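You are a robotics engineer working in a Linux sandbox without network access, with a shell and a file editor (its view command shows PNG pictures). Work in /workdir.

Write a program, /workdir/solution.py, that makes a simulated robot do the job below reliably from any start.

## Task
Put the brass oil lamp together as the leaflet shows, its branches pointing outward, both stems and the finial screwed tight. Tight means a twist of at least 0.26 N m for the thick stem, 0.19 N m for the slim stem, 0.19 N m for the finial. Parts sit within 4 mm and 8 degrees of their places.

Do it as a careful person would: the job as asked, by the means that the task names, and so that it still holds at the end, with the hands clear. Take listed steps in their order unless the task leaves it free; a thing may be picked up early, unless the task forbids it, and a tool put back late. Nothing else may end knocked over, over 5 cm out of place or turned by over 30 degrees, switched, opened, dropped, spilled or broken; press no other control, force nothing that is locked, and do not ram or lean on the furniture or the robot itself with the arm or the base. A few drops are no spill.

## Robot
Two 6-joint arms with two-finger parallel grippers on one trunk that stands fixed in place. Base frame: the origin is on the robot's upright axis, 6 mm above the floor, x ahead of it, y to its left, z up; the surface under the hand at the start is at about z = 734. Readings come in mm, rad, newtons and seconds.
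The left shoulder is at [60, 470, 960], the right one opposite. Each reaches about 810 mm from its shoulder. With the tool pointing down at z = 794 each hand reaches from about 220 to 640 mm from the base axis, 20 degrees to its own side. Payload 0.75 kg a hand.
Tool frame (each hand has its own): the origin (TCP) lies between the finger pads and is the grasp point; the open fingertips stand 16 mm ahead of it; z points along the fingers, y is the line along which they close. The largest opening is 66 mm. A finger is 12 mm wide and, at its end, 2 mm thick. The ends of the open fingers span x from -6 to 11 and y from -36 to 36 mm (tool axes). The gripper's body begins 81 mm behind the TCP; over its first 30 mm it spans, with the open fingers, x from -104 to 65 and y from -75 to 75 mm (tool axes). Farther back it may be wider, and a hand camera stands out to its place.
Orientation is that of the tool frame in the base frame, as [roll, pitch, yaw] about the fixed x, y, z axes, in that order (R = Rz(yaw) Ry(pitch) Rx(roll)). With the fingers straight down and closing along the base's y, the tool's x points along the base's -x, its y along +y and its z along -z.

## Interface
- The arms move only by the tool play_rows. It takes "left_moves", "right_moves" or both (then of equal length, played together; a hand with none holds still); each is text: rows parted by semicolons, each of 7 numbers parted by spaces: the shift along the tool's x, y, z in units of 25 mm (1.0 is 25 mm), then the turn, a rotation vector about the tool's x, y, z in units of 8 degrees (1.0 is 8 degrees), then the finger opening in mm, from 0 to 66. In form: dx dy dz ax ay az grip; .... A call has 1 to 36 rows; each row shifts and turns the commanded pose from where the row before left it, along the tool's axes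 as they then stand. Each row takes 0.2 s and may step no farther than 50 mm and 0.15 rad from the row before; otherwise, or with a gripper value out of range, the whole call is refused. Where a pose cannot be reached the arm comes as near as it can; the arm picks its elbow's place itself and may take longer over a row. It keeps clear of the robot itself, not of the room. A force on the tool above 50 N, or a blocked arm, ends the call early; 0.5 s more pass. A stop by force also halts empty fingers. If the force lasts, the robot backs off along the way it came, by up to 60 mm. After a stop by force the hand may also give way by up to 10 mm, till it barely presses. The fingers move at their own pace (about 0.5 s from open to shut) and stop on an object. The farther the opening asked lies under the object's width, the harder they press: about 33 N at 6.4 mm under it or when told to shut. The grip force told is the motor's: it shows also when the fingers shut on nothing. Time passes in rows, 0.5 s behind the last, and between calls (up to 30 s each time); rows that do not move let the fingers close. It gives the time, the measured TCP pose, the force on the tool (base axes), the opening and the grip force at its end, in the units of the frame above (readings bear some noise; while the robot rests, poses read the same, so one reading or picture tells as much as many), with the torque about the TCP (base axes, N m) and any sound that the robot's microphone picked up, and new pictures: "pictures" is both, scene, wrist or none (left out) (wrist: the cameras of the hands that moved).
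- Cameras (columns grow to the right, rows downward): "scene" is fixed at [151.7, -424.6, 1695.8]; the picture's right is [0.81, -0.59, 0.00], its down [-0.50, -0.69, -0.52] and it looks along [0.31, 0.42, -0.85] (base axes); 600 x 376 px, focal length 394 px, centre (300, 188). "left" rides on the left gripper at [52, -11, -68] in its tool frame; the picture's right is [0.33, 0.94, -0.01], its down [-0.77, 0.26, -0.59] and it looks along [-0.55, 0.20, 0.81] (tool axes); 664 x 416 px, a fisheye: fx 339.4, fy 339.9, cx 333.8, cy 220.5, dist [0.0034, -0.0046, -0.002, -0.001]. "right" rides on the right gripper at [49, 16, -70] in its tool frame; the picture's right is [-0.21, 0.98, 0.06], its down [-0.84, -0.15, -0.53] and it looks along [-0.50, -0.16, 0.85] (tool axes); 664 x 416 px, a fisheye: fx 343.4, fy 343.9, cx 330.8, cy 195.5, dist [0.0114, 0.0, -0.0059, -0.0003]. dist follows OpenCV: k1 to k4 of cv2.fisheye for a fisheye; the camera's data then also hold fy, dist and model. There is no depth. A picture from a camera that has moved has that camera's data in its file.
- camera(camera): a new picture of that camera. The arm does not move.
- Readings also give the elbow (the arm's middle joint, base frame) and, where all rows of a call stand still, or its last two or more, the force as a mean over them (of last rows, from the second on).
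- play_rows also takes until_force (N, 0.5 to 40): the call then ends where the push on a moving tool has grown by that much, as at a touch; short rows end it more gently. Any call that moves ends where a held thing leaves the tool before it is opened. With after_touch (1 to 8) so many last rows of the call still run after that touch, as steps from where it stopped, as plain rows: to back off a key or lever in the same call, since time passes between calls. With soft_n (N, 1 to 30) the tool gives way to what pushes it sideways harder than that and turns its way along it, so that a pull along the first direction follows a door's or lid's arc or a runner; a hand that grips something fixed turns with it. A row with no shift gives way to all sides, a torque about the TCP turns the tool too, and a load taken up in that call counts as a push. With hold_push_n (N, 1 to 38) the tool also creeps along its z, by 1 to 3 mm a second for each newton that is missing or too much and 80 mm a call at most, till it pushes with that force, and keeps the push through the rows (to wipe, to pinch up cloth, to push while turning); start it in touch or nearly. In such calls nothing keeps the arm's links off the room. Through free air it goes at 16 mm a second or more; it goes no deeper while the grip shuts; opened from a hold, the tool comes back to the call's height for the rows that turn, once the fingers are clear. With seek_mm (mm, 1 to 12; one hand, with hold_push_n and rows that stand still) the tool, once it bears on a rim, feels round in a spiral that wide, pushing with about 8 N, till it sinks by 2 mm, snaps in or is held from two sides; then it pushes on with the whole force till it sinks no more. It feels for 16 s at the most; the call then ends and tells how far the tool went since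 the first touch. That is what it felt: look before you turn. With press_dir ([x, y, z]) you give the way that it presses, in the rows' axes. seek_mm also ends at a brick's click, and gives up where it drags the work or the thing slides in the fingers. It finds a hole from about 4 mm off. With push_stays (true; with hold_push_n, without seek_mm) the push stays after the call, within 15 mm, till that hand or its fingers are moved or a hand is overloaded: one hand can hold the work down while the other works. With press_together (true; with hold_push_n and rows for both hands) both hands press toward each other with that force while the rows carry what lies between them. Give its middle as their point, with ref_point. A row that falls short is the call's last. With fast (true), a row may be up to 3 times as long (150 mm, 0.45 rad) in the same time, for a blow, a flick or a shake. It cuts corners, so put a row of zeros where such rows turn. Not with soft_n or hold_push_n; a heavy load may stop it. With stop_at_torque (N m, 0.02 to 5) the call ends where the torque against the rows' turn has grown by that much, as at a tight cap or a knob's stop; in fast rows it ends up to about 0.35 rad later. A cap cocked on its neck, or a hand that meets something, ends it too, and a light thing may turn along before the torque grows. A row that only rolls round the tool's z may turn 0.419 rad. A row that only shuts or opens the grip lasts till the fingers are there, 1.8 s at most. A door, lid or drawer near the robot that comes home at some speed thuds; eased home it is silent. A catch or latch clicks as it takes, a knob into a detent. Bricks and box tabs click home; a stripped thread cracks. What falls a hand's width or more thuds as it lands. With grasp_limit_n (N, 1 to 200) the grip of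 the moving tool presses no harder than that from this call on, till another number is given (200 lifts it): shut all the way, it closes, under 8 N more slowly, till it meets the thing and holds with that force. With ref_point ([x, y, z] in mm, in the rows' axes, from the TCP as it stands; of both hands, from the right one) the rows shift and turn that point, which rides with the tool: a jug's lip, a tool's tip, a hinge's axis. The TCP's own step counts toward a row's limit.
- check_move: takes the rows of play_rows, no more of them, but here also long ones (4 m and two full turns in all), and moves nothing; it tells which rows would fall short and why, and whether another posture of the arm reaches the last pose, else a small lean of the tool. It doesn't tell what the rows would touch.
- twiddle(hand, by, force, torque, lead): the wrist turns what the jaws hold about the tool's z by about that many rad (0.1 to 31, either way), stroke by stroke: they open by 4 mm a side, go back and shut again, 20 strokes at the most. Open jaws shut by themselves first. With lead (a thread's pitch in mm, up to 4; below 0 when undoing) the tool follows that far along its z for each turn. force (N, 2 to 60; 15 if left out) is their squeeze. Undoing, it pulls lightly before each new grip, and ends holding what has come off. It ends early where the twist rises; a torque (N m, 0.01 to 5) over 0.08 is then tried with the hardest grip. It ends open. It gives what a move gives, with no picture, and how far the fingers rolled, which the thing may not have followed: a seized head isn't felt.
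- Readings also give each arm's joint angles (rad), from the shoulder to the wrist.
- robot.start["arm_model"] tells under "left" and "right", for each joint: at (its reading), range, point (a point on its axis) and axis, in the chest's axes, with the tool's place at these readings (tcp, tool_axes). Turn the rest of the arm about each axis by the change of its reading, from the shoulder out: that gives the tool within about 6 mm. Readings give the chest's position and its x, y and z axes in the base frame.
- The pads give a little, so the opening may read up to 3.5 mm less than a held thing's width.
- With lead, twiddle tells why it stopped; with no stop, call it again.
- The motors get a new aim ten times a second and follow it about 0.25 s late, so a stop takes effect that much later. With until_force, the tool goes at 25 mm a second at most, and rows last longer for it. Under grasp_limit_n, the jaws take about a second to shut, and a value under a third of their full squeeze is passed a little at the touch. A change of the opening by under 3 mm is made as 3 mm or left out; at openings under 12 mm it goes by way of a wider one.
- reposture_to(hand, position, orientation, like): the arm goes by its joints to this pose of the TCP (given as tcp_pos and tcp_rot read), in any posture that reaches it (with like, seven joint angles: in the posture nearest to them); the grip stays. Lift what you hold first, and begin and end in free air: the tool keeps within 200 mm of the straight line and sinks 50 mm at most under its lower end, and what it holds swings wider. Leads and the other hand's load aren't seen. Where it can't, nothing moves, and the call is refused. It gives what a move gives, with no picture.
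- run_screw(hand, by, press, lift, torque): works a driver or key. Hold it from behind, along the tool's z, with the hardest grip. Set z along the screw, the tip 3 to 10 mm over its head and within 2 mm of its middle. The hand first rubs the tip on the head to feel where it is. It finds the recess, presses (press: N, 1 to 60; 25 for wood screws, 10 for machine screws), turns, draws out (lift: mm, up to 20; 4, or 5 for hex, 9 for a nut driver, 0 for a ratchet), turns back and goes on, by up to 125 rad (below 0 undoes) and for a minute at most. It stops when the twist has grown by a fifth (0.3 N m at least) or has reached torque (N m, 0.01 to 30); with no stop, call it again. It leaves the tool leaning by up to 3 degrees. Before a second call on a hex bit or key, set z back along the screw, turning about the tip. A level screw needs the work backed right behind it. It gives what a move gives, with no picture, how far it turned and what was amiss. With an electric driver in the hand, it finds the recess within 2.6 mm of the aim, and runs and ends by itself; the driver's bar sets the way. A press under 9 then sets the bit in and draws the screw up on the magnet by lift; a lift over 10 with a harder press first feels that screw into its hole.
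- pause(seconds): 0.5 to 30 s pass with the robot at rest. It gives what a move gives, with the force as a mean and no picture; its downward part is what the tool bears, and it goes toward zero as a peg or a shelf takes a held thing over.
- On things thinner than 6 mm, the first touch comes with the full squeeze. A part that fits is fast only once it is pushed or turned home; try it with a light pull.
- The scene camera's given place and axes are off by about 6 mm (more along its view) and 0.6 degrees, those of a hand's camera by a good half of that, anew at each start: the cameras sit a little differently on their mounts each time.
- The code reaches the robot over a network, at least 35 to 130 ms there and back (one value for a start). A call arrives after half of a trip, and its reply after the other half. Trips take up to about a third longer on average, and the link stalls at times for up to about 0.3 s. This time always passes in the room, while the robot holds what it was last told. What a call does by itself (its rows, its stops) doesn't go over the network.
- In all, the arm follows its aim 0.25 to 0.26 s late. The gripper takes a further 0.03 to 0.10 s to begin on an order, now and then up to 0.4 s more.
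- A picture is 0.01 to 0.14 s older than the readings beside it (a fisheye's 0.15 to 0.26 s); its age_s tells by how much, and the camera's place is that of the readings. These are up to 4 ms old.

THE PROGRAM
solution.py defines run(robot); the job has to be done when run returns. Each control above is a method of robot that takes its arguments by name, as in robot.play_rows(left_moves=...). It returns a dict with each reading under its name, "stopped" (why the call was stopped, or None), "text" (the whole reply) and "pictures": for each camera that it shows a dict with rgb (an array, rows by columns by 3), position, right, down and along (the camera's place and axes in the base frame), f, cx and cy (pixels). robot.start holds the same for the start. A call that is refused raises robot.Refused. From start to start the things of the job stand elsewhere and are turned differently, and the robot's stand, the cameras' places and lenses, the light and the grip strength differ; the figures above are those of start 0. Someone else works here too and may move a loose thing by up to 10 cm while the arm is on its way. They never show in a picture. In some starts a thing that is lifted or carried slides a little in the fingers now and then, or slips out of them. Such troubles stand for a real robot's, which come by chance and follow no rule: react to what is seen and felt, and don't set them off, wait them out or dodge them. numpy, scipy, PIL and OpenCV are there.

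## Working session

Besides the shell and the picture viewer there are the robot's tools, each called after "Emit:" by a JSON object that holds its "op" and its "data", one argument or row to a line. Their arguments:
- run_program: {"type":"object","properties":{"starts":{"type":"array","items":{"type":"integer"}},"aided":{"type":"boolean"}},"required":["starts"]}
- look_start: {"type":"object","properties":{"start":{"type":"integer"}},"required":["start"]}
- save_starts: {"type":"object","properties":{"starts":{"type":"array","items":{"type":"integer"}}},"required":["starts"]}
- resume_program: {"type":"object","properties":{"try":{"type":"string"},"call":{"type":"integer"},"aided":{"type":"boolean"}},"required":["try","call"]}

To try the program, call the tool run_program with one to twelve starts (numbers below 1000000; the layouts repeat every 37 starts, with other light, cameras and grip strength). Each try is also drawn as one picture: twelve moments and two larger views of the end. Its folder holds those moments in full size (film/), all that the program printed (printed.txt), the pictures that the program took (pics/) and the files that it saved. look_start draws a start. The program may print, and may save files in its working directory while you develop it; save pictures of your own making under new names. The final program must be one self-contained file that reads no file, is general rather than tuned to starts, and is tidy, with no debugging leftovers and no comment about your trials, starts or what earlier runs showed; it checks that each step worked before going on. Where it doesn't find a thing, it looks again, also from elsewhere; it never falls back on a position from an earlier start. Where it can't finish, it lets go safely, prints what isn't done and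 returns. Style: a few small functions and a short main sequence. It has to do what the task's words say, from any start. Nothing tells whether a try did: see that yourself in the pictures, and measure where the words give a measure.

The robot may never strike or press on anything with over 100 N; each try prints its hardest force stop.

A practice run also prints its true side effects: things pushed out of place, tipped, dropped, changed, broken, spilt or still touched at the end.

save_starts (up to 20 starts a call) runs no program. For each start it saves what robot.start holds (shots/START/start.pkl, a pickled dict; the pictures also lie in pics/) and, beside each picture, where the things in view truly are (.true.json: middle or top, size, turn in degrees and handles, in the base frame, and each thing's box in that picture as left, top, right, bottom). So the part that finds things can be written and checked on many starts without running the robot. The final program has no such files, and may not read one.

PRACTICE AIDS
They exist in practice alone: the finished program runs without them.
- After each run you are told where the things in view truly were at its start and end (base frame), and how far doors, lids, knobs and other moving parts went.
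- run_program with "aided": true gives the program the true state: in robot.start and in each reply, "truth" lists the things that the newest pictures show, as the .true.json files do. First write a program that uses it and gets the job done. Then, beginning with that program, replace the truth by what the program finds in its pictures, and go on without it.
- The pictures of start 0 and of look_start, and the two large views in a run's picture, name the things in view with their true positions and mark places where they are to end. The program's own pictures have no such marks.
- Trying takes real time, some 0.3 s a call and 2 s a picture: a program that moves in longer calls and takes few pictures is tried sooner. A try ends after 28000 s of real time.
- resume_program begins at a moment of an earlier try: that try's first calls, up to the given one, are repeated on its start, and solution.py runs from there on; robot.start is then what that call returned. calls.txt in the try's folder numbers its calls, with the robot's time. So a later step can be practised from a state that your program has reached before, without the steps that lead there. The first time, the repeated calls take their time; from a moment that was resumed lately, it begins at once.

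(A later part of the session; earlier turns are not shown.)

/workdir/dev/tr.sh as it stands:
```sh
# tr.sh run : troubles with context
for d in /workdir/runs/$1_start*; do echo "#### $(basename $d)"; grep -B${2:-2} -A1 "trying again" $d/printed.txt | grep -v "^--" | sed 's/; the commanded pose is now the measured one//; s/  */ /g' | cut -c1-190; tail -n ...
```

Emit:
{"op": "run_program", "data": {
  "starts": [9,2,3,6],
  "aided": true
}}

```text
start 9: the program ran to its end; ended at 3695 s after 2304 calls; force stops 2, the hardest at 50 N; side effects: lamp cup0 on the floor; lamp finial is still touched; picture: runs/030_start9/film.png
truly, at the start (base frame, mm): lamp foot middle [623.0, -134.0, 777.0], turned -43.0 degrees; drip dish middle [703.0, 240.0, 766.0], turned -97.0 degrees; lamp hub middle [500.0, 134.0, 770.0], turned -27.0 degrees; spouted oil dish middle [630.0, 77.0, 767.0], turned 28.0 degrees; lamp branch middle [467.0, -408.0, 764.0], turned -168.0 degrees; oil cup middle [385.0, -556.0, 773.0], turned 24.0 degrees; lamp branch middle [492.0, -495.0, 786.0], turned 96.0 degrees; oil cup middle [538.0, -481.0, 773.0], turned -78.0 degrees; lamp branch middle [525.0, -569.0, 772.0], turned 73.0 degrees; oil cup middle [385.0, -458.0, 773.0], turned -68.0 degrees; lamp branch middle [655.0, -500.0, 764.0], turned 86.0 degrees; oil cup middle [619.0, -405.0, 773.0], turned 148.0 degrees; thick stem middle [496.0, 238.0, 776.0], turned -137.0 degrees; slim stem middle [414.0, 294.0, 771.0], turned 174.0 degrees; finial middle [539.0, 74.0, 769.0], turned 116.0 degrees; branch board middle [521.0, -428.0, 766.0], turned -84.0 degrees
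truly, at the end (base frame, mm): lamp foot middle [424.0, -114.0, 777.0], turned 37.0 degrees; drip dish middle [425.0, -113.0, 789.0], turned -149.0 degrees; lamp hub middle [424.0, -114.0, 865.0], turned 4.0 degrees; spouted oil dish middle [423.0, -117.0, 957.0], turned -16.0 degrees; lamp branch middle [420.0, -55.0, 876.0], turned 94.0 degrees; lamp branch middle [366.0, -117.0, 876.0], turned -176.0 degrees; oil cup middle [349.0, -195.0, 762.0], turned 3.0 degrees; lamp branch middle [428.0, -171.0, 876.0], turned -86.0 degrees; oil cup middle [418.0, -19.0, 901.0], turned -108.0 degrees; lamp branch middle [482.0, -110.0, 876.0], turned 4.0 degrees; oil cup middle [567.0, -11.0, 762.0], turned -73.0 degrees; thick stem middle [424.0, -114.0, 842.0], turned -146.0 degrees; slim stem middle [424.0, -114.0, 926.0], turned -129.0 degrees; finial middle [424.0, -115.0, 1003.0], turned 165.0 degrees; branch board middle [520.0, -426.0, 766.0], turned -85.0 degrees; stem board middle [553.0, 162.0, 756.0], turned -85.0 degrees
amp [ 422.55 -111.87  745.6 ]
2169   in hand [-0.42  0.31 -0.57  0.   -0.04 -0.01] off [ 1.57 -0.62 29.45 -0.05 -0.02] like 0.90 0.71 lamp [ 422.56 -111.81  745.84]
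2178    creep -0.3,-0.2,0.8 -0.3,-0.2,0.8
2181   sunk [ 0.12 -0.15  8.34] lean 47
2185   in hand [ 0.55  0.64  0.17 -0.   -0.   -0.  ] off [ 0.28 -1.48  8.31 -0.03 -0.  ] like 0.90 0.85 lamp [ 423.43 -111.55  745.6 ]
2195   in hand [-0.12 -0.3   0.41  0.   -0.03  0.01] off [ 0.02 -2.1  28.11 -0.02 -0.01] like 0.90 0.66 lamp [ 422.65 -111.77  745.65]
2201    creep 0.7,-0.1,3.7 -0.2,-1.5,0.4
2203   sunk [-0.17 -1.27  8.17] lean 46
2207   in hand [-0.45 -0.08  0.8  -0.    0.03  0.01] off [ 0.79 -0.79  7.99  0.01 -0.  ] like 0.81 0.74 lamp [ 422.89 -112.34  745.52]
2217   in hand [ 0.26  0.05 -0.75  0.   -0.03 -0.01] off [ 1.59 -1.25 24.01 -0.03 -0.  ] like 0.95 0.76 lamp [ 422.81 -111.87  745.92]
2226    creep 0.1,-0.4,0.7 0.2,-0.5,0.7
2229   sunk [ 0.36 -0.47  8.25] lean 46
2233   in hand [ 0.44  0.29  0.12  0.    0.02 -0.01] off [ 0.24 -0.61  8.23 -0.01 -0.01] like 0.91 0.87 lamp [ 423.63 -111.45  745.59]
finial: the finial does not go onto its seat; trying again
   at 2234 ['mount', 'insert']
== 2234 finial t=3580 real=4559
2239   in hand [-0.26  0.02 -0.69  0.   -0.   -0.  ]
2245   set down [ 0.66 -0.05  0.27]
2255   confirm <finial [541.   59.8 787. ] tilt 0.0> 0.96 0.96
2259   confirm <finial [541.5  59.8 786.4] tilt 0.0> 0.93 0.82
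2267    creep 0.4,3.1,3.4 -0.1,-0.0,0.9
2268   seize left <finial [541.5  59.8 786.4] tilt 0.0> width 25.3 25.0 tool z [-0.06 -0.76 -0.64] at [ 5.  5. 16.]
2279   in hand [ 0.66  0.43  0.61 -0.    0.01 -0.  ] off [ 1.26 -2.   22.57  0.01 -0.01] like 0.97 0.70 lamp [ 421.97 -111.42  745.77]
2284    creep 0.4,0.4,2.7 0.1,0.2,1.4
2287   sunk [ 0.45 -0.54  8.22] lean 50
2291   in hand [ 1.83 -0.37 -1.05  0.   -0.04  0.  ] off [ 0.47  0.93  7.99 -0.04  0.03] like 0.86 0.72 lamp [ 421.95 -111.71  745.54]
2301   in hand [-1.82  0.48  1.06  0.    0.02 -0.  ] off [-2.95 -1.4  35.13  0.02  0.  ] like 0.96 0.63 lamp [ 422.65 -111.32  745.78]
  >> 2304 play_rows stopped in row 1 (left hand): the force on the tool passed its limit at 50 N (the readings are from after the stop); the commanded pose is now the measured one
finial: stopped in row 1 (left hand): the force on the tool passed its limit at 50 N (the readings are from after the stop); the commanded pose is now the measured one; trying again
   at 2304 ['mount', 'insert', 'creep', 'follow', 'play']
END 2304 3695.2 4693

start 2: the program ran to its end; ended at 2609 s after 1516 calls; force stops 0; side effects: none; picture: runs/030_start2/film.png
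truly, at the start (base frame, mm): lamp foot middle [521.0, -46.0, 769.0], turned 152.0 degrees; drip dish middle [549.0, 447.0, 759.0], turned 134.0 degrees; lamp hub middle [438.0, 269.0, 762.0], turned 48.0 degrees; spouted oil dish middle [548.0, 231.0, 760.0], turned -27.0 degrees; lamp branch middle [314.0, -329.0, 757.0], turned 39.0 degrees; oil cup middle [333.0, -256.0, 766.0], turned -174.0 degrees; lamp branch middle [342.0, -445.0, 752.0], turned 95.0 degrees; oil cup middle [416.0, -277.0, 766.0], turned -10.0 degrees; lamp branch middle [427.0, -447.0, 755.0], turned -65.0 degrees; oil cup middle [492.0, -242.0, 766.0], turned -47.0 degrees; lamp branch middle [580.0, -434.0, 752.0], turned -144.0 degrees; oil cup middle [545.0, -354.0, 766.0], turned -121.0 degrees; thick stem middle [403.0, 424.0, 768.0], turned -67.0 degrees; slim stem middle [688.0, 220.0, 752.0], turned -26.0 degrees; finial middle [348.0, 255.0, 761.0], turned -172.0 degrees; branch board middle [445.0, -329.0, 759.0], turned -107.0 degrees
truly, at the end (base frame, mm): lamp foot middle [382.0, 78.0, 769.0], turned 179.0 degrees; drip dish middle [382.0, 78.0, 781.0], turned -176.0 degrees; lamp hub middle [382.0, 77.0, 854.0], turned -16.0 degrees; spouted oil dish middle [382.0, 80.0, 942.0], turned 175.0 degrees; lamp branch middle [436.0, 62.0, 864.0], turned -16.0 degrees; oil cup middle [407.0, 165.0, 888.0], turned 14.0 degrees; lamp branch middle [329.0, 92.0, 864.0], turned 164.0 degrees; oil cup middle [357.0, -10.0, 888.0], turned -96.0 degrees; lamp branch middle [397.0, 131.0, 864.0], turned 74.0 degrees; oil cup middle [294.0, 102.0, 888.0], turned -35.0 degrees; lamp branch middle [367.0, 24.0, 864.0], turned -106.0 degrees; oil cup middle [470.0, 53.0, 888.0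], turned -8.0 degrees; slim stem middle [382.0, 78.0, 912.0], turned -13.0 degrees; finial middle [382.0, 78.0, 977.0], turned -138.0 degrees; branch board middle [442.0, -333.0, 759.0], turned -107.0 degrees; stem board middle [511.0, 316.0, 750.0], turned -106.0 degrees
1287   inspect spouted dish [ 0.12 -0.69 -1.09 -0.01 -0.    0.  ] 0.85 lamp [379.74  78.62 738.42]
== 1287 finial t=2234 real=2538
1293   confirm <finial [343.3 256.3 761.7] tilt 100.0> 0.98 0.95
1297   confirm <finial [343.5 256.4 761.3] tilt 99.7> 0.98 0.94
1305    creep -0.4,3.1,2.6 1.5,-0.0,0.3
1306   seize left <finial [343.5 256.4 761.3] tilt 99.7> width 23.7 24.0 tool z [ 0.06 -0.76 -0.65] at [-7. -2. 16.]
1318   in hand [ 0.48  0.17 -1.13  0.01  0.01 -0.01] off [-0.26  2.32 25.57 -0.03  0.01] like 0.96 0.88 lamp [380.39  78.56 738.14]
1324    creep 0.3,-0.3,2.8 0.7,-0.3,1.1
1326   sunk [ 0.99 -0.51  7.91] lean 50
1330   in hand [ 0.46 -0.06  0.83  0.    0.02 -0.01] off [-0.14 -0.16  6.31 -0.01  0.02] like 0.89 0.88 lamp [379.45  79.02 738.71]
1340   in hand [-0.04 -0.48 -0.08 -0.   -0.03  0.01] off [ 1.72  2.6  30.48  0.02 -0.03] like 0.94 0.95 lamp [379.22  78.99 738.46]
1346    creep -0.3,-0.5,3.1 0.5,-1.0,0.0
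1349   sunk [ 0.78 -0.73  7.43] lean 50
1353   in hand [ 1.65 -1.25  0.89  0.01 -0.02 -0.01] off [ 1.31 -0.77  6.21 -0.01 -0.05] like 0.74 0.85 lamp [378.84  80.43 738.17]
1364   inspect finial [-0.7  -0.22  5.49  0.   -0.02 -0.  ] 0.95 lamp [379.65  79.23 739.45]
1373    creep 0.6,0.3,2.8 -0.2,0.3,0.4
1374   seize left <finial [378.6  78.  977. ] tilt 0.4> width 23.0 24.0 tool z [ 0.    0.01 -1.  ] at [ 0.  0. 22.]
1381   stroke [0.08 0.12 0.13 0.08 0.1  0.08 0.07] [377.9   78.45 972.54] [0.2  0.5  0.89] 23.0
1391    creep -1.0,1.0,2.2 0.0,-0.5,0.3
1400   stroke [0.14 0.12 0.14 0.09 0.1  0.13 0.11 0.11] [377.81  78.91 972.11] [1.99 1.98 0.92] 24.3
1409    creep 0.5,-0.3,2.5 -0.0,-0.2,-0.0
1418   stroke [0.13 0.06 0.13 0.09 0.06 0.12 0.11 0.12] [377.75  78.72 971.67] [0.5  0.5  0.98] 24.3
1427    creep 0.3,-0.7,3.9 -0.4,0.1,-1.7
1436   stroke [0.1  0.1  0.07 0.1  0.11 0.07 0.1  0.1 ] [377.8   78.49 970.87] [1.   0.7  0.59] 23.7
1445    creep 0.1,0.0,2.6 -0.2,0.4,1.2
1454   stroke [0.1  0.12 0.09 0.1  0.07 0.12 0.11 0.12] [377.81  78.59 973.61] [0.9  0.8  0.81] 23.7
1462    creep -0.2,0.1,3.8 0.3,-0.3,1.5
1471   stroke [0.09 0.08 0.12 0.14 0.11 0.13 0.11 0.09] [377.98  78.32 970.54] [1.01 1.4  0.87] 23.7
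1481    creep 1.0,-1.0,2.4 0.5,-0.2,0.1
1490   stroke [0.13 0.1  0.1  0.11 0.11 0.13 0.1  0.09] [377.82  78.82 972.2 ] [1.38 1.08 1.27] 24.0
1499    creep -1.2,-0.2,3.4 -0.1,-0.7,0.5
1501   stroke [0.5]
1506   tighten 4 0.55 0.1
1515   inspect finial [-0.15 -0.64 -0.06 -0.01  0.    0.  ] 0.75 lamp [378.71  79.36 738.34]
END 1516 2608.6 3244

start 3: the program ran to its end; ended at 2737 s after 1622 calls; force stops 0; side effects: lamp finial is still touched; picture: runs/030_start3/film.png
truly, at the start (base frame, mm): lamp foot middle [446.0, 85.0, 776.0], turned 133.0 degrees; drip dish middle [633.0, 389.0, 766.0], turned -57.0 degrees; lamp hub middle [549.0, 444.0, 768.0], turned -61.0 degrees; spouted oil dish middle [564.0, 248.0, 766.0], turned -1.0 degrees; lamp branch middle [306.0, -385.0, 774.0], turned -45.0 degrees; oil cup middle [327.0, -214.0, 772.0], turned -76.0 degrees; lamp branch middle [430.0, -396.0, 761.0], turned 76.0 degrees; oil cup middle [513.0, -272.0, 772.0], turned 174.0 degrees; lamp branch middle [566.0, -399.0, 762.0], turned -142.0 degrees; oil cup middle [474.0, -438.0, 761.0], turned -14.0 degrees; lamp branch middle [368.0, -358.0, 763.0], turned -87.0 degrees; oil cup middle [480.0, -183.0, 772.0], turned -42.0 degrees; thick stem middle [373.0, 415.0, 775.0], turned -13.0 degrees; slim stem middle [366.0, 325.0, 769.0], turned -54.0 degrees; finial middle [460.0, 247.0, 767.0], turned -29.0 degrees; stem board middle [510.0, 354.0, 755.0], turned -99.0 degrees
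truly, at the end (base frame, mm): lamp foot middle [369.0, 78.0, 776.0], turned 125.0 degrees; drip dish middle [370.0, 79.0, 789.0], turned -168.0 degrees; lamp hub middle [369.0, 79.0, 868.0], turned -15.0 degrees; spouted oil dish middle [369.0, 76.0, 963.0], turned -29.0 degrees; lamp branch middle [353.0, 20.0, 879.0], turned -105.0 degrees; oil cup middle [274.0, 103.0, 905.0], turned -104.0 degrees; oil cup middle [343.0, -16.0, 905.0], turned -170.0 degrees; lamp branch middle [428.0, 63.0, 879.0], turned -15.0 degrees; oil cup middle [394.0, 174.0, 905.0], turned 176.0 degrees; lamp branch middle [311.0, 94.0, 879.0], turned 165.0 degrees; oil cup middle [465.0, 54.0, 905.0], turned -63.0 degrees; thick stem middle [369.0, 78.0, 844.0], turned 92.0 degrees; slim stem middle [369.0, 78.0, 931.0], turned 102.0 degrees; finial middle [369.0, 78.0, 1010.0], turned 113.0 degrees; branch board middle [441.0, -274.0, 765.0], turned -94.0 degrees; stem board middle [510.0, 354.0, 755.0], turned -99.0 degrees
.01] like 0.55 0.91 lamp [369.79  78.52 742.93]
1478    creep -0.8,-0.2,1.1 -0.6,-0.3,1.1
1481   sunk [-0.46 -0.41 26.92] lean 2
1485   in hand [ 0.75 -0.71 -0.96  0.   -0.02 -0.01] off [-1.25  0.19 26.74 -0.    0.  ] like 0.75 0.94 lamp [370.21  76.44 743.32]
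1496   in hand [-0.36  0.51  1.08 -0.    0.01  0.01] off [ 2.75  0.79 43.29  0.01 -0.01] like 0.53 0.88 lamp [369.77  77.91 743.32]
1502    creep -0.2,0.0,3.2 -0.4,-0.4,-0.1
1504   sunk [-0.46 -0.12 25.51] lean 2
1508   in hand [-0.47  0.32  0.14 -0.    0.01  0.01] off [ 0.41 -0.84 25.88  0.01 -0.01] like 0.62 0.93 lamp [369.54  77.58 742.95]
1519   in hand [ 0.17 -0.67 -1.11 -0.   -0.04 -0.01] off [-0.46  0.37 42.99 -0.04  0.01] like 0.72 0.97 lamp [369.94  77.88 742.97]
1525    creep 0.0,-0.5,0.8 -1.6,-0.4,-1.3
1533   sunk [-1.41 -0.55 -0.64] lean 1
1537   in hand [ 0.57  0.39  0.83 -0.    0.03 -0.  ] off [ 0.25 -0.04 -1.87  0.03 -0.01] like 0.32 0.86 lamp [370.1   76.86 743.43]
1547   inspect spouted dish [ 0.59  1.22 -1.14 -0.01  0.    0.  ] 0.82 lamp [370.23  76.6  741.68]
== 1547 finial t=2628 real=3075
1553   confirm <finial [460.6 246.  766.4] tilt 99.6> 0.98 0.97
1556   confirm <finial [460.4 246.1 766.6] tilt 99.7> 0.97 0.95
1563    creep 0.1,-1.0,5.4 0.4,-0.3,-0.2
1564   seize left <finial [460.4 246.1 766.6] tilt 99.7> width 26.2 26.1 tool z [-0.02  0.39 -0.92] at [-11.   3.  15.]
1576   in hand [ 1.47 -0.49  0.23  0.01  0.01  0.02] off [-0.45 -2.36 26.94  0.01 -0.02] like 0.73 0.78 lamp [368.76  77.39 743.08]
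1582    creep -0.1,0.1,1.5 -0.1,0.1,1.4
1585   sunk [-0.05 -2.43  8.42] lean 79
1589   in hand [-0.12  0.59  1.13 -0.   -0.03  0.02] off [ 0.29 -2.82  7.83  0.02  0.02] like 0.88 0.00 lamp [368.64  77.34 743.12]
1599   in hand [ 0.3  -0.81 -0.97  0.01  0.04 -0.01] off [ 2.18  2.13 30.77 -0.02 -0.04] like 0.74 0.83 lamp [369.15  77.58 742.98]
1605    creep -0.2,0.1,3.4 0.3,-2.1,0.8
1607   sunk [ 0.28 -2.2   8.84] lean 78
1611   in hand [ 0.08  0.55 -0.77 -0.   -0.02  0.  ] off [-1.86 -2.54  8.91  0.01 -0.01] like 0.87 0.83 lamp [369.1   76.86 743.1 ]
1621   in hand [-0.88 -0.27  1.34 -0.    0.   -0.02] off [-1.17 -2.29  8.46  0.02 -0.01] like 0.85 0.81 lamp [368.83  77.28 743.35]
  >> 1622 play_rows stopped in row 5 (left hand): the arm was blocked; the commanded pose is now the measured one
finial: stopped in row 5 (left hand): the arm was blocked; the commanded pose is now the measured one; trying again
   at 1622 ['mount', 'insert', 'slide', 'follow', 'play']
END 1622 2737.1 3297

start 6: the program ran to its end; ended at 4394 s after 2469 calls; force stops 0; side effects: none; picture: runs/030_start6/film.png
truly, at the start (base frame, mm): lamp foot middle [522.0, -104.0, 773.0], turned 140.0 degrees; drip dish middle [711.0, 338.0, 758.0], turned -92.0 degrees; lamp hub middle [717.0, 221.0, 754.0], turned 166.0 degrees; spouted oil dish middle [588.0, 211.0, 763.0], turned -112.0 degrees; lamp branch middle [463.0, -432.0, 780.0], turned 171.0 degrees; oil cup middle [384.0, -316.0, 769.0], turned 125.0 degrees; lamp branch middle [406.0, -477.0, 759.0], turned -5.0 degrees; oil cup middle [587.0, -411.0, 769.0], turned 2.0 degrees; lamp branch middle [671.0, -499.0, 754.0], turned -103.0 degrees; oil cup middle [504.0, -285.0, 769.0], turned 72.0 degrees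; lamp branch middle [665.0, -415.0, 760.0], turned 131.0 degrees; oil cup middle [535.0, -377.0, 769.0], turned 154.0 degrees; thick stem middle [494.0, 383.0, 772.0], turned 119.0 degrees; slim stem middle [443.0, 265.0, 767.0], turned 85.0 degrees; finial middle [484.0, 200.0, 765.0], turned -170.0 degrees; stem board middle [529.0, 301.0, 753.0], turned -96.0 degrees
truly, at the end (base frame, mm): lamp foot middle [416.0, 121.0, 773.0], turned 29.0 degrees; drip dish middle [417.0, 122.0, 785.0], turned -119.0 degrees; lamp hub middle [417.0, 121.0, 861.0], turned 81.0 degrees; spouted oil dish middle [414.0, 123.0, 952.0], turned -148.0 degrees; lamp branch middle [426.0, 178.0, 871.0], turned 81.0 degrees; oil cup middle [325.0, 136.0, 896.0], turned -75.0 degrees; lamp branch middle [408.0, 64.0, 871.0], turned -99.0 degrees; oil cup middle [510.0, 107.0, 896.0], turned 125.0 degrees; lamp branch middle [474.0, 112.0, 871.0], turned -9.0 degrees; oil cup middle [432.0, 214.0, 896.0], turned -25.0 degrees; lamp branch middle [360.0, 130.0, 871.0], turned 171.0 degrees; oil cup middle [403.0, 29.0, 896.0], turned -147.0 degrees; thick stem middle [416.0, 121.0, 838.0], turned -1.0 degrees; slim stem middle [416.0, 121.0, 921.0], turned 45.0 degrees; finial middle [453.0, 116.0, 967.0], turned -80.0 degrees; yellow t-shirt middle [726.0, -655.0, 770.0], its own corners (two of the hem, then the upper outer ends) [[663.0, -635.0, 744.0], [690.0, -723.0, 744.0], [719.0, -751.0, 743.0], [684.0, -572.0, 743.0]], the middle of its top edge [825.0, -679.0, 744.0], 20% lying open
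 where it was; trying again
   at 2200 ['mount', 'fetch', 'examine', 'confirm']
== 2200 finial t=3854 real=4504
2218    finial        [0.46 0.44] <finial [ 655.9 -596.3  760.5] tilt 82.7> 1273
2218    finial        [0.25 0.27] <finial [ 642.4 -585.5  770.5] tilt 131.4> 1273
2236    finial        [0. 0.] <finial [467.   88.5 751.3] tilt 110.8> 1990
2236    finial        [-1.1  0. ] <finial [478.7  94.4 765.3] tilt 139.9> 1990
2255    finial        [0.04 0.22] <finial [ 786.5 -557.8  754.9] tilt 101.4> 1705
2255    finial        [0.2  0.23] <finial [ 784.2 -555.9  763.9] tilt 114.3> 1705
2273    finial        [0.16 0.  ] <finial [ 837.1 -653.3  768.6] tilt 110.4> 2200
2273    finial        [0.15 0.23] <finial [ 823.1 -649.1  768.7] tilt 128.5> 2200
2292    finial        [ 0. -0.] <finial [365.8 102.7 746.5] tilt 101.5> 215
2292    finial        [ 0.  -1.2] <finial [360.9  89.4 770.3] tilt 172.8> 215
2310    finial        [0. 0.] <finial [471.6 157.5 751.7] tilt 118.7> 2245
2310    finial        [0. 0.] <finial [471.7 156.6 750.2] tilt 121.0> 2245
2349    finial        [-1.2  -1.11] <finial [459.9  61.7 753. ] tilt 98.4> 688
2349    finial        [-1.2  0. ] <finial [464.   66.8 771.7] tilt 38.4> 688
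2368    finial        [0.51 0.43] <finial [ 544.  -607.5  798.1] tilt 116.2> 686
2368    finial        [0.55 0.63] <finial [ 544.6 -604.   798.2] tilt 120.8> 686
2374   confirm <finial [ 544.6 -604.   798.2] tilt 120.8> -1.2 -1.2
finial: the finial is not where it was; trying again
   at 2374 ['mount', 'fetch', 'examine', 'confirm']
== 2374 finial t=4214 real=4815
2392    finial        [0.45 0.5 ] <finial [ 666.9 -563.9  758.2] tilt 92.7> 1244
2392    finial        [0.35 0.3 ] <finial [ 635.2 -602.2  783.5] tilt 158.0> 1244
2410    finial        [ 0.06 -0.01] <finial [ 742.8 -558.   759.6] tilt 79.7> 1274
2410    finial        [0.17 0.22] <finial [ 808.9 -653.9  771. ] tilt 172.7> 1274
2429    finial        [0.38 0.54] <finial [ 648.7 -800.1  744.2] tilt 107.0> 5055
2429    finial        [0.24 0.37] <finial [ 954.4 -811.3  766.9] tilt 136.4> 5055
2450    finial        [-1.2 -0. ] <finial [501.8 220.  756.3] tilt 100.6> 5319
2450    finial        [-1.2 -1.2] <finial [581.6 229.7 781.5] tilt 169.0> 5319
2469    finial        [0.29 0.45] <finial [ 831.1 -667.   757.7] tilt 113.6> 5462
2469    finial        [0.44 0.49] <finial [ 828.9 -652.4  756.6] tilt 129.8> 5462
finial: the finial cannot be grasped; trying again
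   at 2469 ['mount', 'fetch']
END 2469 4394.2 4978
```

```bash
cd /workdir && sh dev/tr.sh 030 3
```

```text
#### 030_start2
1124 creep -1.3,-0.9,3.8 0.9,0.6,0.6
1125 seize right <cup [ 326.9 -258.1 764.6] tilt 0.0> width 40.6 41.7 tool z [ 0. 0. -1.] at [ 2. 1. 31.]
 >> 1126 play_rows stopped in row 6 (right hand): the held thing left the tool
cup: stopped in row 6 (right hand): the held thing left the tool; trying again
 at 1126 ['mount', 'fetch', 'pick', 'retreat', 'slide', 'follow', 'play']
END 1516 2608.6 3244
#### 030_start3
452 confirm <slim stem [367.4 324.7 768.7] tilt 89.5> 0.93 0.96
455 confirm <slim stem [367.6 324.5 769. ] tilt 89.6> 0.95 0.94
 >> 456 play_rows left hand out of reach, approached as far as the arm can: row 5 (row 5: the arm would meet the robot's body; short by 7.0 mm and 0.0 rad)
slim stem: out of reach; trying again
 at 456 ['mount', 'fetch', 'pick', 'seize', 'close_on', 'slide', 'follow', 'play']
465 confirm <slim stem [368.1 324.7 768.8] tilt 89.3> 0.89 0.77
468 confirm <slim stem [368.2 324.7 768.8] tilt 89.2> 0.93 0.94
 >> 469 play_rows left hand out of reach, approached as far as the arm can: row 5 (row 5: the arm would meet the robot's body; short by 8.0 mm and 0.0 rad)
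slim stem: out of reach; trying again
 at 469 ['mount', 'fetch', 'pick', 'seize', 'close_on', 'slide', 'follow', 'play']
478 confirm <slim stem [368.1 324.8 768.8] tilt 89.4> 0.93 0.89
481 confirm <slim stem [368.1 324.8 768.8] tilt 89.3> 0.94 0.94
 >> 482 play_rows left hand out of reach, approached as far as the arm can: row 5 (row 5: the arm would meet the robot's body; short by 6.0 mm and 0.0 rad)
slim stem: out of reach; trying again
 at 482 ['mount', 'fetch', 'pick', 'seize', 'close_on', 'slide', 'follow', 'play']
491 confirm <slim stem [367.8 324.5 768.7] tilt 90.0> 0.93 0.86
494 confirm <slim stem [367.7 324.4 768.7] tilt 90.0> 0.96 0.94
 >> 495 play_rows left hand out of reach, approached as far as the arm can: row 4 (row 4: the arm would meet the robot's body; short by 5.0 mm and 0.0 rad)
slim stem: out of reach; trying again
 at 495 ['mount', 'fetch', 'pick', 'seize', 'close_on', 'slide', 'follow', 'play']
504 confirm <slim stem [367.9 324.6 768.6] tilt 90.0> 0.93 0.86
507 confirm <slim stem [368.1 324.7 768.7] tilt 89.8> 0.97 0.94
 >> 508 play_rows left hand out of reach, approached as far as the arm can: row 3 (row 3: the arm would meet the robot's body; short by 3.0 mm and 0.0 rad)
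slim stem: out of reach; trying again
 at 508 ['mount', 'fetch', 'pick', 'seize', 'close_on', 'slide', 'follow', 'play']
517 confirm <slim stem [368.3 324.8 768.9] tilt 89.2> 0.87 0.8
520 confirm <slim stem [368.3 324.9 768.9] tilt 89.1> 0.92 0.94
 >> 521 play_rows left hand out of reach, approached as far as the arm can: row 5 (row 5: the arm would meet the robot's body; short by 8.0 mm and 0.0 rad)
slim stem: out of reach; trying again
 at 521 ['mount', 'fetch', 'pick', 'seize', 'close_on', 'slide', 'follow', 'play']
530 confirm <slim stem [368.1 324.7 768.9] tilt 89.0> 0.9 0.84
533 confirm <slim stem [368. 324.7 768.9] tilt 89.2> 0.92 0.94
 >> 534 play_rows left hand out of reach, approached as far as the arm can: row 6 (row 6: the arm would meet the robot's body; short by 7.0 mm and 0.0 rad)
slim stem: out of reach; trying again
 at 534 ['mount', 'fetch', 'pick', 'seize', 'close_on', 'slide', 'follow', 'play']
1137 inspect cup [-0.18 -0.47 0.19 -0.02 0.01 -0. ] 0.85 lamp [370.57 76.32 742.24]
== 1137 cup t=1967 real=2184
1144 confirm <cup [ 480. -182.3 771.3] tilt 0.0> -0.88 -0.91
cup: the cup is not where it was; trying again
 at 1144 ['mount', 'fetch', 'examine', 'confirm']
1395 creep 0.6,-0.2,2.9 0.5,0.0,0.9
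1397 sunk [ 0.59 0.33 27.11] lean 1
1401 in hand [ 0.29 0.02 0.41 0. -0. -0. ] off [ 2.54 0.3 26.92 0. 0.01] like 0.93 0.93 lamp [369.84 76.46 742.66]
spouted dish: the spouted dish does not go onto its seat; trying again
 at 1402 ['mount', 'insert']
1611 in hand [ 0.08 0.55 -0.77 -0. -0.02 0. ] off [-1.86 -2.54 8.91 0.01 -0.01] like 0.87 0.83 lamp [369.1 76.86 743.1 ]
1621 in hand [-0.88 -0.27 1.34 -0. 0. -0.02] off [-1.17 -2.29 8.46 0.02 -0.01] like 0.85 0.81 lamp [368.83 77.28 743.35]
 >> 1622 play_rows stopped in row 5 (left hand): the arm was blocked
finial: stopped in row 5 (left hand): the arm was blocked; trying again
 at 1622 ['mount', 'insert', 'slide', 'follow', 'play']
END 1622 2737.1 3297
#### 030_start6
638 creep 0.5,0.1,4.5 0.1,-0.8,0.1
639 seize right <branch [ 467.2 -428.5 781.3] tilt 3.1> width 7.6 7.3 tool z [ 0.31 -0.03 -0.95] at [56. 0. -0.]
651 in hand [-1.25 0.38 0.24 -0.03 0.02 -0. ] off [ 0.67 0.87 36.84 0.02 0.01] like 0.89 0.84 lamp [425.45 117.46 741.37]
branch: the branch has shifted in the hand; trying again
 at 651 ['mount', 'insert']
1103 inspect cup [ 0.13 -0.35 -0.24 0.02 -0. -0. ] 0.72 lamp [426.15 117.42 741.48]
== 1103 cup t=1934 real=2240
1110 confirm <cup [ 506.9 -280.9 769.1] tilt 0.0> -1.2 -1.2
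cup: the cup is not where it was; trying again
 at 1110 ['mount', 'fetch', 'examine', 'confirm']
1478 creep 0.8,0.9,1.9 0.9,0.8,1.8
1480 sunk [0.94 0.46 9.67] lean 48
1484 in hand [ 1.19 0.2 0.62 0. -0.04 -0.01] off [-1.2 -0.55 8.13 0.02 -0.04] like 0.87 0.31 lamp [424.3 119.17 741.6 ]
finial: the finial does not go onto its seat; trying again
 at 1485 ['mount', 'insert']
1600 creep -1.2,-0.5,1.2 -1.2,-0.5,1.2
1603 sunk [-1.4 -0.56 9.03] lean 2
1607 in hand [ 0.15 -0.59 0.07 -0.02 0.02 0. ] off [-0.11 -0.99 9.36 -0. 0.01] like 0.79 0.57 lamp [421.15 120.91 741.05]
finial: the finial does not go onto its seat; trying again
 at 1608 ['mount', 'insert']
1731 creep 0.6,0.1,4.1 -0.7,-0.2,2.2
1733 sunk [-1.16 0.19 10.2 ] lean 1
1737 in hand [-0.76 0.25 1.24 0.01 0.02 0. ] off [-0.44 0.79 9.02 0. 0.01] like 0.92 0.89 lamp [417.55 124.24 741.38]
finial: the finial does not go onto its seat; trying again
 at 1738 ['mount', 'insert']
1838 finial [0.5 0.54] <finial [ 551.7 -610.4 794.5] tilt 116.6> 408
1838 finial [0.5 0.59] <finial [ 545.6 -603.9 797.7] tilt 120.3> 408
1844 confirm <finial [ 545.6 -603.9 797.7] tilt 120.3> -1.2 -1.2
finial: the finial is not where it was; trying again
 at 1844 ['mount', 'fetch', 'examine', 'confirm']
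2016 finial [0.44 0.59] <finial [ 543.4 -608.8 798.1] tilt 115.9> 687
2016 finial [0.61 0.64] <finial [ 543.9 -606.2 798.1] tilt 119.7> 687
2022 confirm <finial [ 543.9 -606.2 798.1] tilt 119.7> -1.2 -1.2
finial: the finial is not where it was; trying again
 at 2022 ['mount', 'fetch', 'examine', 'confirm']
2194 finial [0.41 0.56] <finial [ 543.6 -607.5 798.1] tilt 116.0> 419
2194 finial [0.56 0.61] <finial [ 546. -604.8 797.4] tilt 119.9> 419
2200 confirm <finial [ 546. -604.8 797.4] tilt 119.9> -1.2 -1.2
finial: the finial is not where it was; trying again
 at 2200 ['mount', 'fetch', 'examine', 'confirm']
2368 finial [0.51 0.43] <finial [ 544. -607.5 798.1] tilt 116.2> 686
2368 finial [0.55 0.63] <finial [ 544.6 -604. 798.2] tilt 120.8> 686
2374 confirm <finial [ 544.6 -604. 798.2] tilt 120.8> -1.2 -1.2
finial: the finial is not where it was; trying again
 at 2374 ['mount', 'fetch', 'examine', 'confirm']
2450 finial [-1.2 -1.2] <finial [581.6 229.7 781.5] tilt 169.0> 5319
2469 finial [0.29 0.45] <finial [ 831.1 -667. 757.7] tilt 113.6> 5462
2469 finial [0.44 0.49] <finial [ 828.9 -652.4 756.6] tilt 129.8> 5462
finial: the finial cannot be grasped; trying again
 at 2469 ['mount', 'fetch']
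END 2469 4394.2 4978
#### 030_start9
200 creep -1.3,-2.0,3.5 0.7,-0.4,-0.1
201 seize right <foot [ 621.6 -130.1 777.3] tilt 0.0> width 7.3 7.3 tool z [ 0.26 0.43 -0.87] at [-0. -0. 55.]
 >> 202 play_rows stopped in row 23 (right hand): the held thing left the tool
foot: stopped in row 23 (right hand): the held thing left the tool; trying again
 at 202 ['place_foot', 'slide', 'follow', 'play']
1456 creep 0.3,0.2,2.6 0.2,-0.0,1.2
1459 sunk [0.37 0.19 8.37] lean 71
1463 in hand [ 0.31 -0.21 0.03 0. 0. 0.01] off [ 0.68 -0.88 8.96 -0.01 -0. ] like 0.89 0.72 lamp [ 422.22 -112.05 745.66]
finial: the finial does not go onto its seat; trying again
 at 1464 ['mount', 'insert']
1578 creep -0.2,0.0,2.3 0.0,-0.4,2.2
1580 sunk [ 0.11 -0.79 9.9 ] lean 61
1584 in hand [ 0.51 0.29 -0.19 -0. 0. 0. ] off [-1.21 -0.89 9.93 0.01 -0.01] like 0.50 0.89 lamp [ 423.37 -110.99 745.21]
finial: the finial does not go onto its seat; trying again
 at 1585 ['mount', 'insert']
1706 creep 0.7,-1.1,4.5 0.4,-1.1,-0.1
1708 sunk [ 0.56 -1.05 7.62] lean 47
1712 in hand [ 0.59 0.18 -0.11 -0. -0.03 -0.01] off [-0.11 1.31 8.4 0. 0. ] like 0.00 0.88 lamp [ 421.23 -112.8 745.98]
finial: the finial does not go onto its seat; trying again
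 at 1713 ['mount', 'insert']
1839 creep -0.5,0.4,1.9 0.0,-0.0,2.1
1843 sunk [ 1.71 -1.44 8.64] lean 47
1847 in hand [-0.68 -0. -0.07 0. -0.03 0. ] off [-1.51 -0.01 8.87 0. 0. ] like 0.49 0.82 lamp [ 420.69 -112.21 745.76]
finial: the finial does not go onto its seat; trying again
 at 1848 ['mount', 'insert']
1973 creep -0.4,-0.1,1.8 -0.4,0.0,1.6
1975 sunk [ 0.29 -0. 8.98] lean 47
1979 in hand [ 0.34 -0.03 0.09 0.01 -0. 0.01] off [-1.39 1.92 9.37 -0.01 -0. ] like 0.49 0.88 lamp [ 420.84 -112.72 746.11]
finial: the finial does not go onto its seat; trying again
 at 1980 ['mount', 'insert']
2096 sunk [ 1.47 -1.83 8.82] lean 49
2100 in hand [ 0.12 0.32 -0.1 -0. 0.01 -0. ] off [ 0.36 0.31 8.46 0. -0. ] like 0.95 0.87 lamp [ 421.29 -112.02 747. ]
 >> 2101 play_rows stopped in row 6 (left hand): the force on the tool passed its limit at 50 N (the readings are from after the stop)
finial: stopped in row 6 (left hand): the force on the tool passed its limit at 50 N (the readings are from after the stop); trying again
 at 2101 ['mount', 'insert', 'slide', 'follow', 'play']
== 2101 finial t=3403 real=4285
 >> 2104 play_rows heard: thud, thud, thud, thud
finial: the arm is held up; trying again
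 at 2105 ['free_hands', 'set_down', 'come_to', 'travel', 'go', 'follow']
2226 creep 0.1,-0.4,0.7 0.2,-0.5,0.7
2229 sunk [ 0.36 -0.47 8.25] lean 46
2233 in hand [ 0.44 0.29 0.12 0. 0.02 -0.01] off [ 0.24 -0.61 8.23 -0.01 -0.01] like 0.91 0.87 lamp [ 423.63 -111.45 745.59]
finial: the finial does not go onto its seat; trying again
 at 2234 ['mount', 'insert']
2291 in hand [ 1.83 -0.37 -1.05 0. -0.04 0. ] off [ 0.47 0.93 7.99 -0.04 0.03] like 0.86 0.72 lamp [ 421.95 -111.71 745.54]
2301 in hand [-1.82 0.48 1.06 0. 0.02 -0. ] off [-2.95 -1.4 35.13 0.02 0. ] like 0.96 0.63 lamp [ 422.65 -111.32 745.78]
 >> 2304 play_rows stopped in row 1 (left hand): the force on the tool passed its limit at 50 N (the readings are from after the stop)
finial: stopped in row 1 (left hand): the force on the tool passed its limit at 50 N (the readings are from after the stop); trying again
 at 2304 ['mount', 'insert', 'creep', 'follow', 'play']
END 2304 3695.2 4693
```

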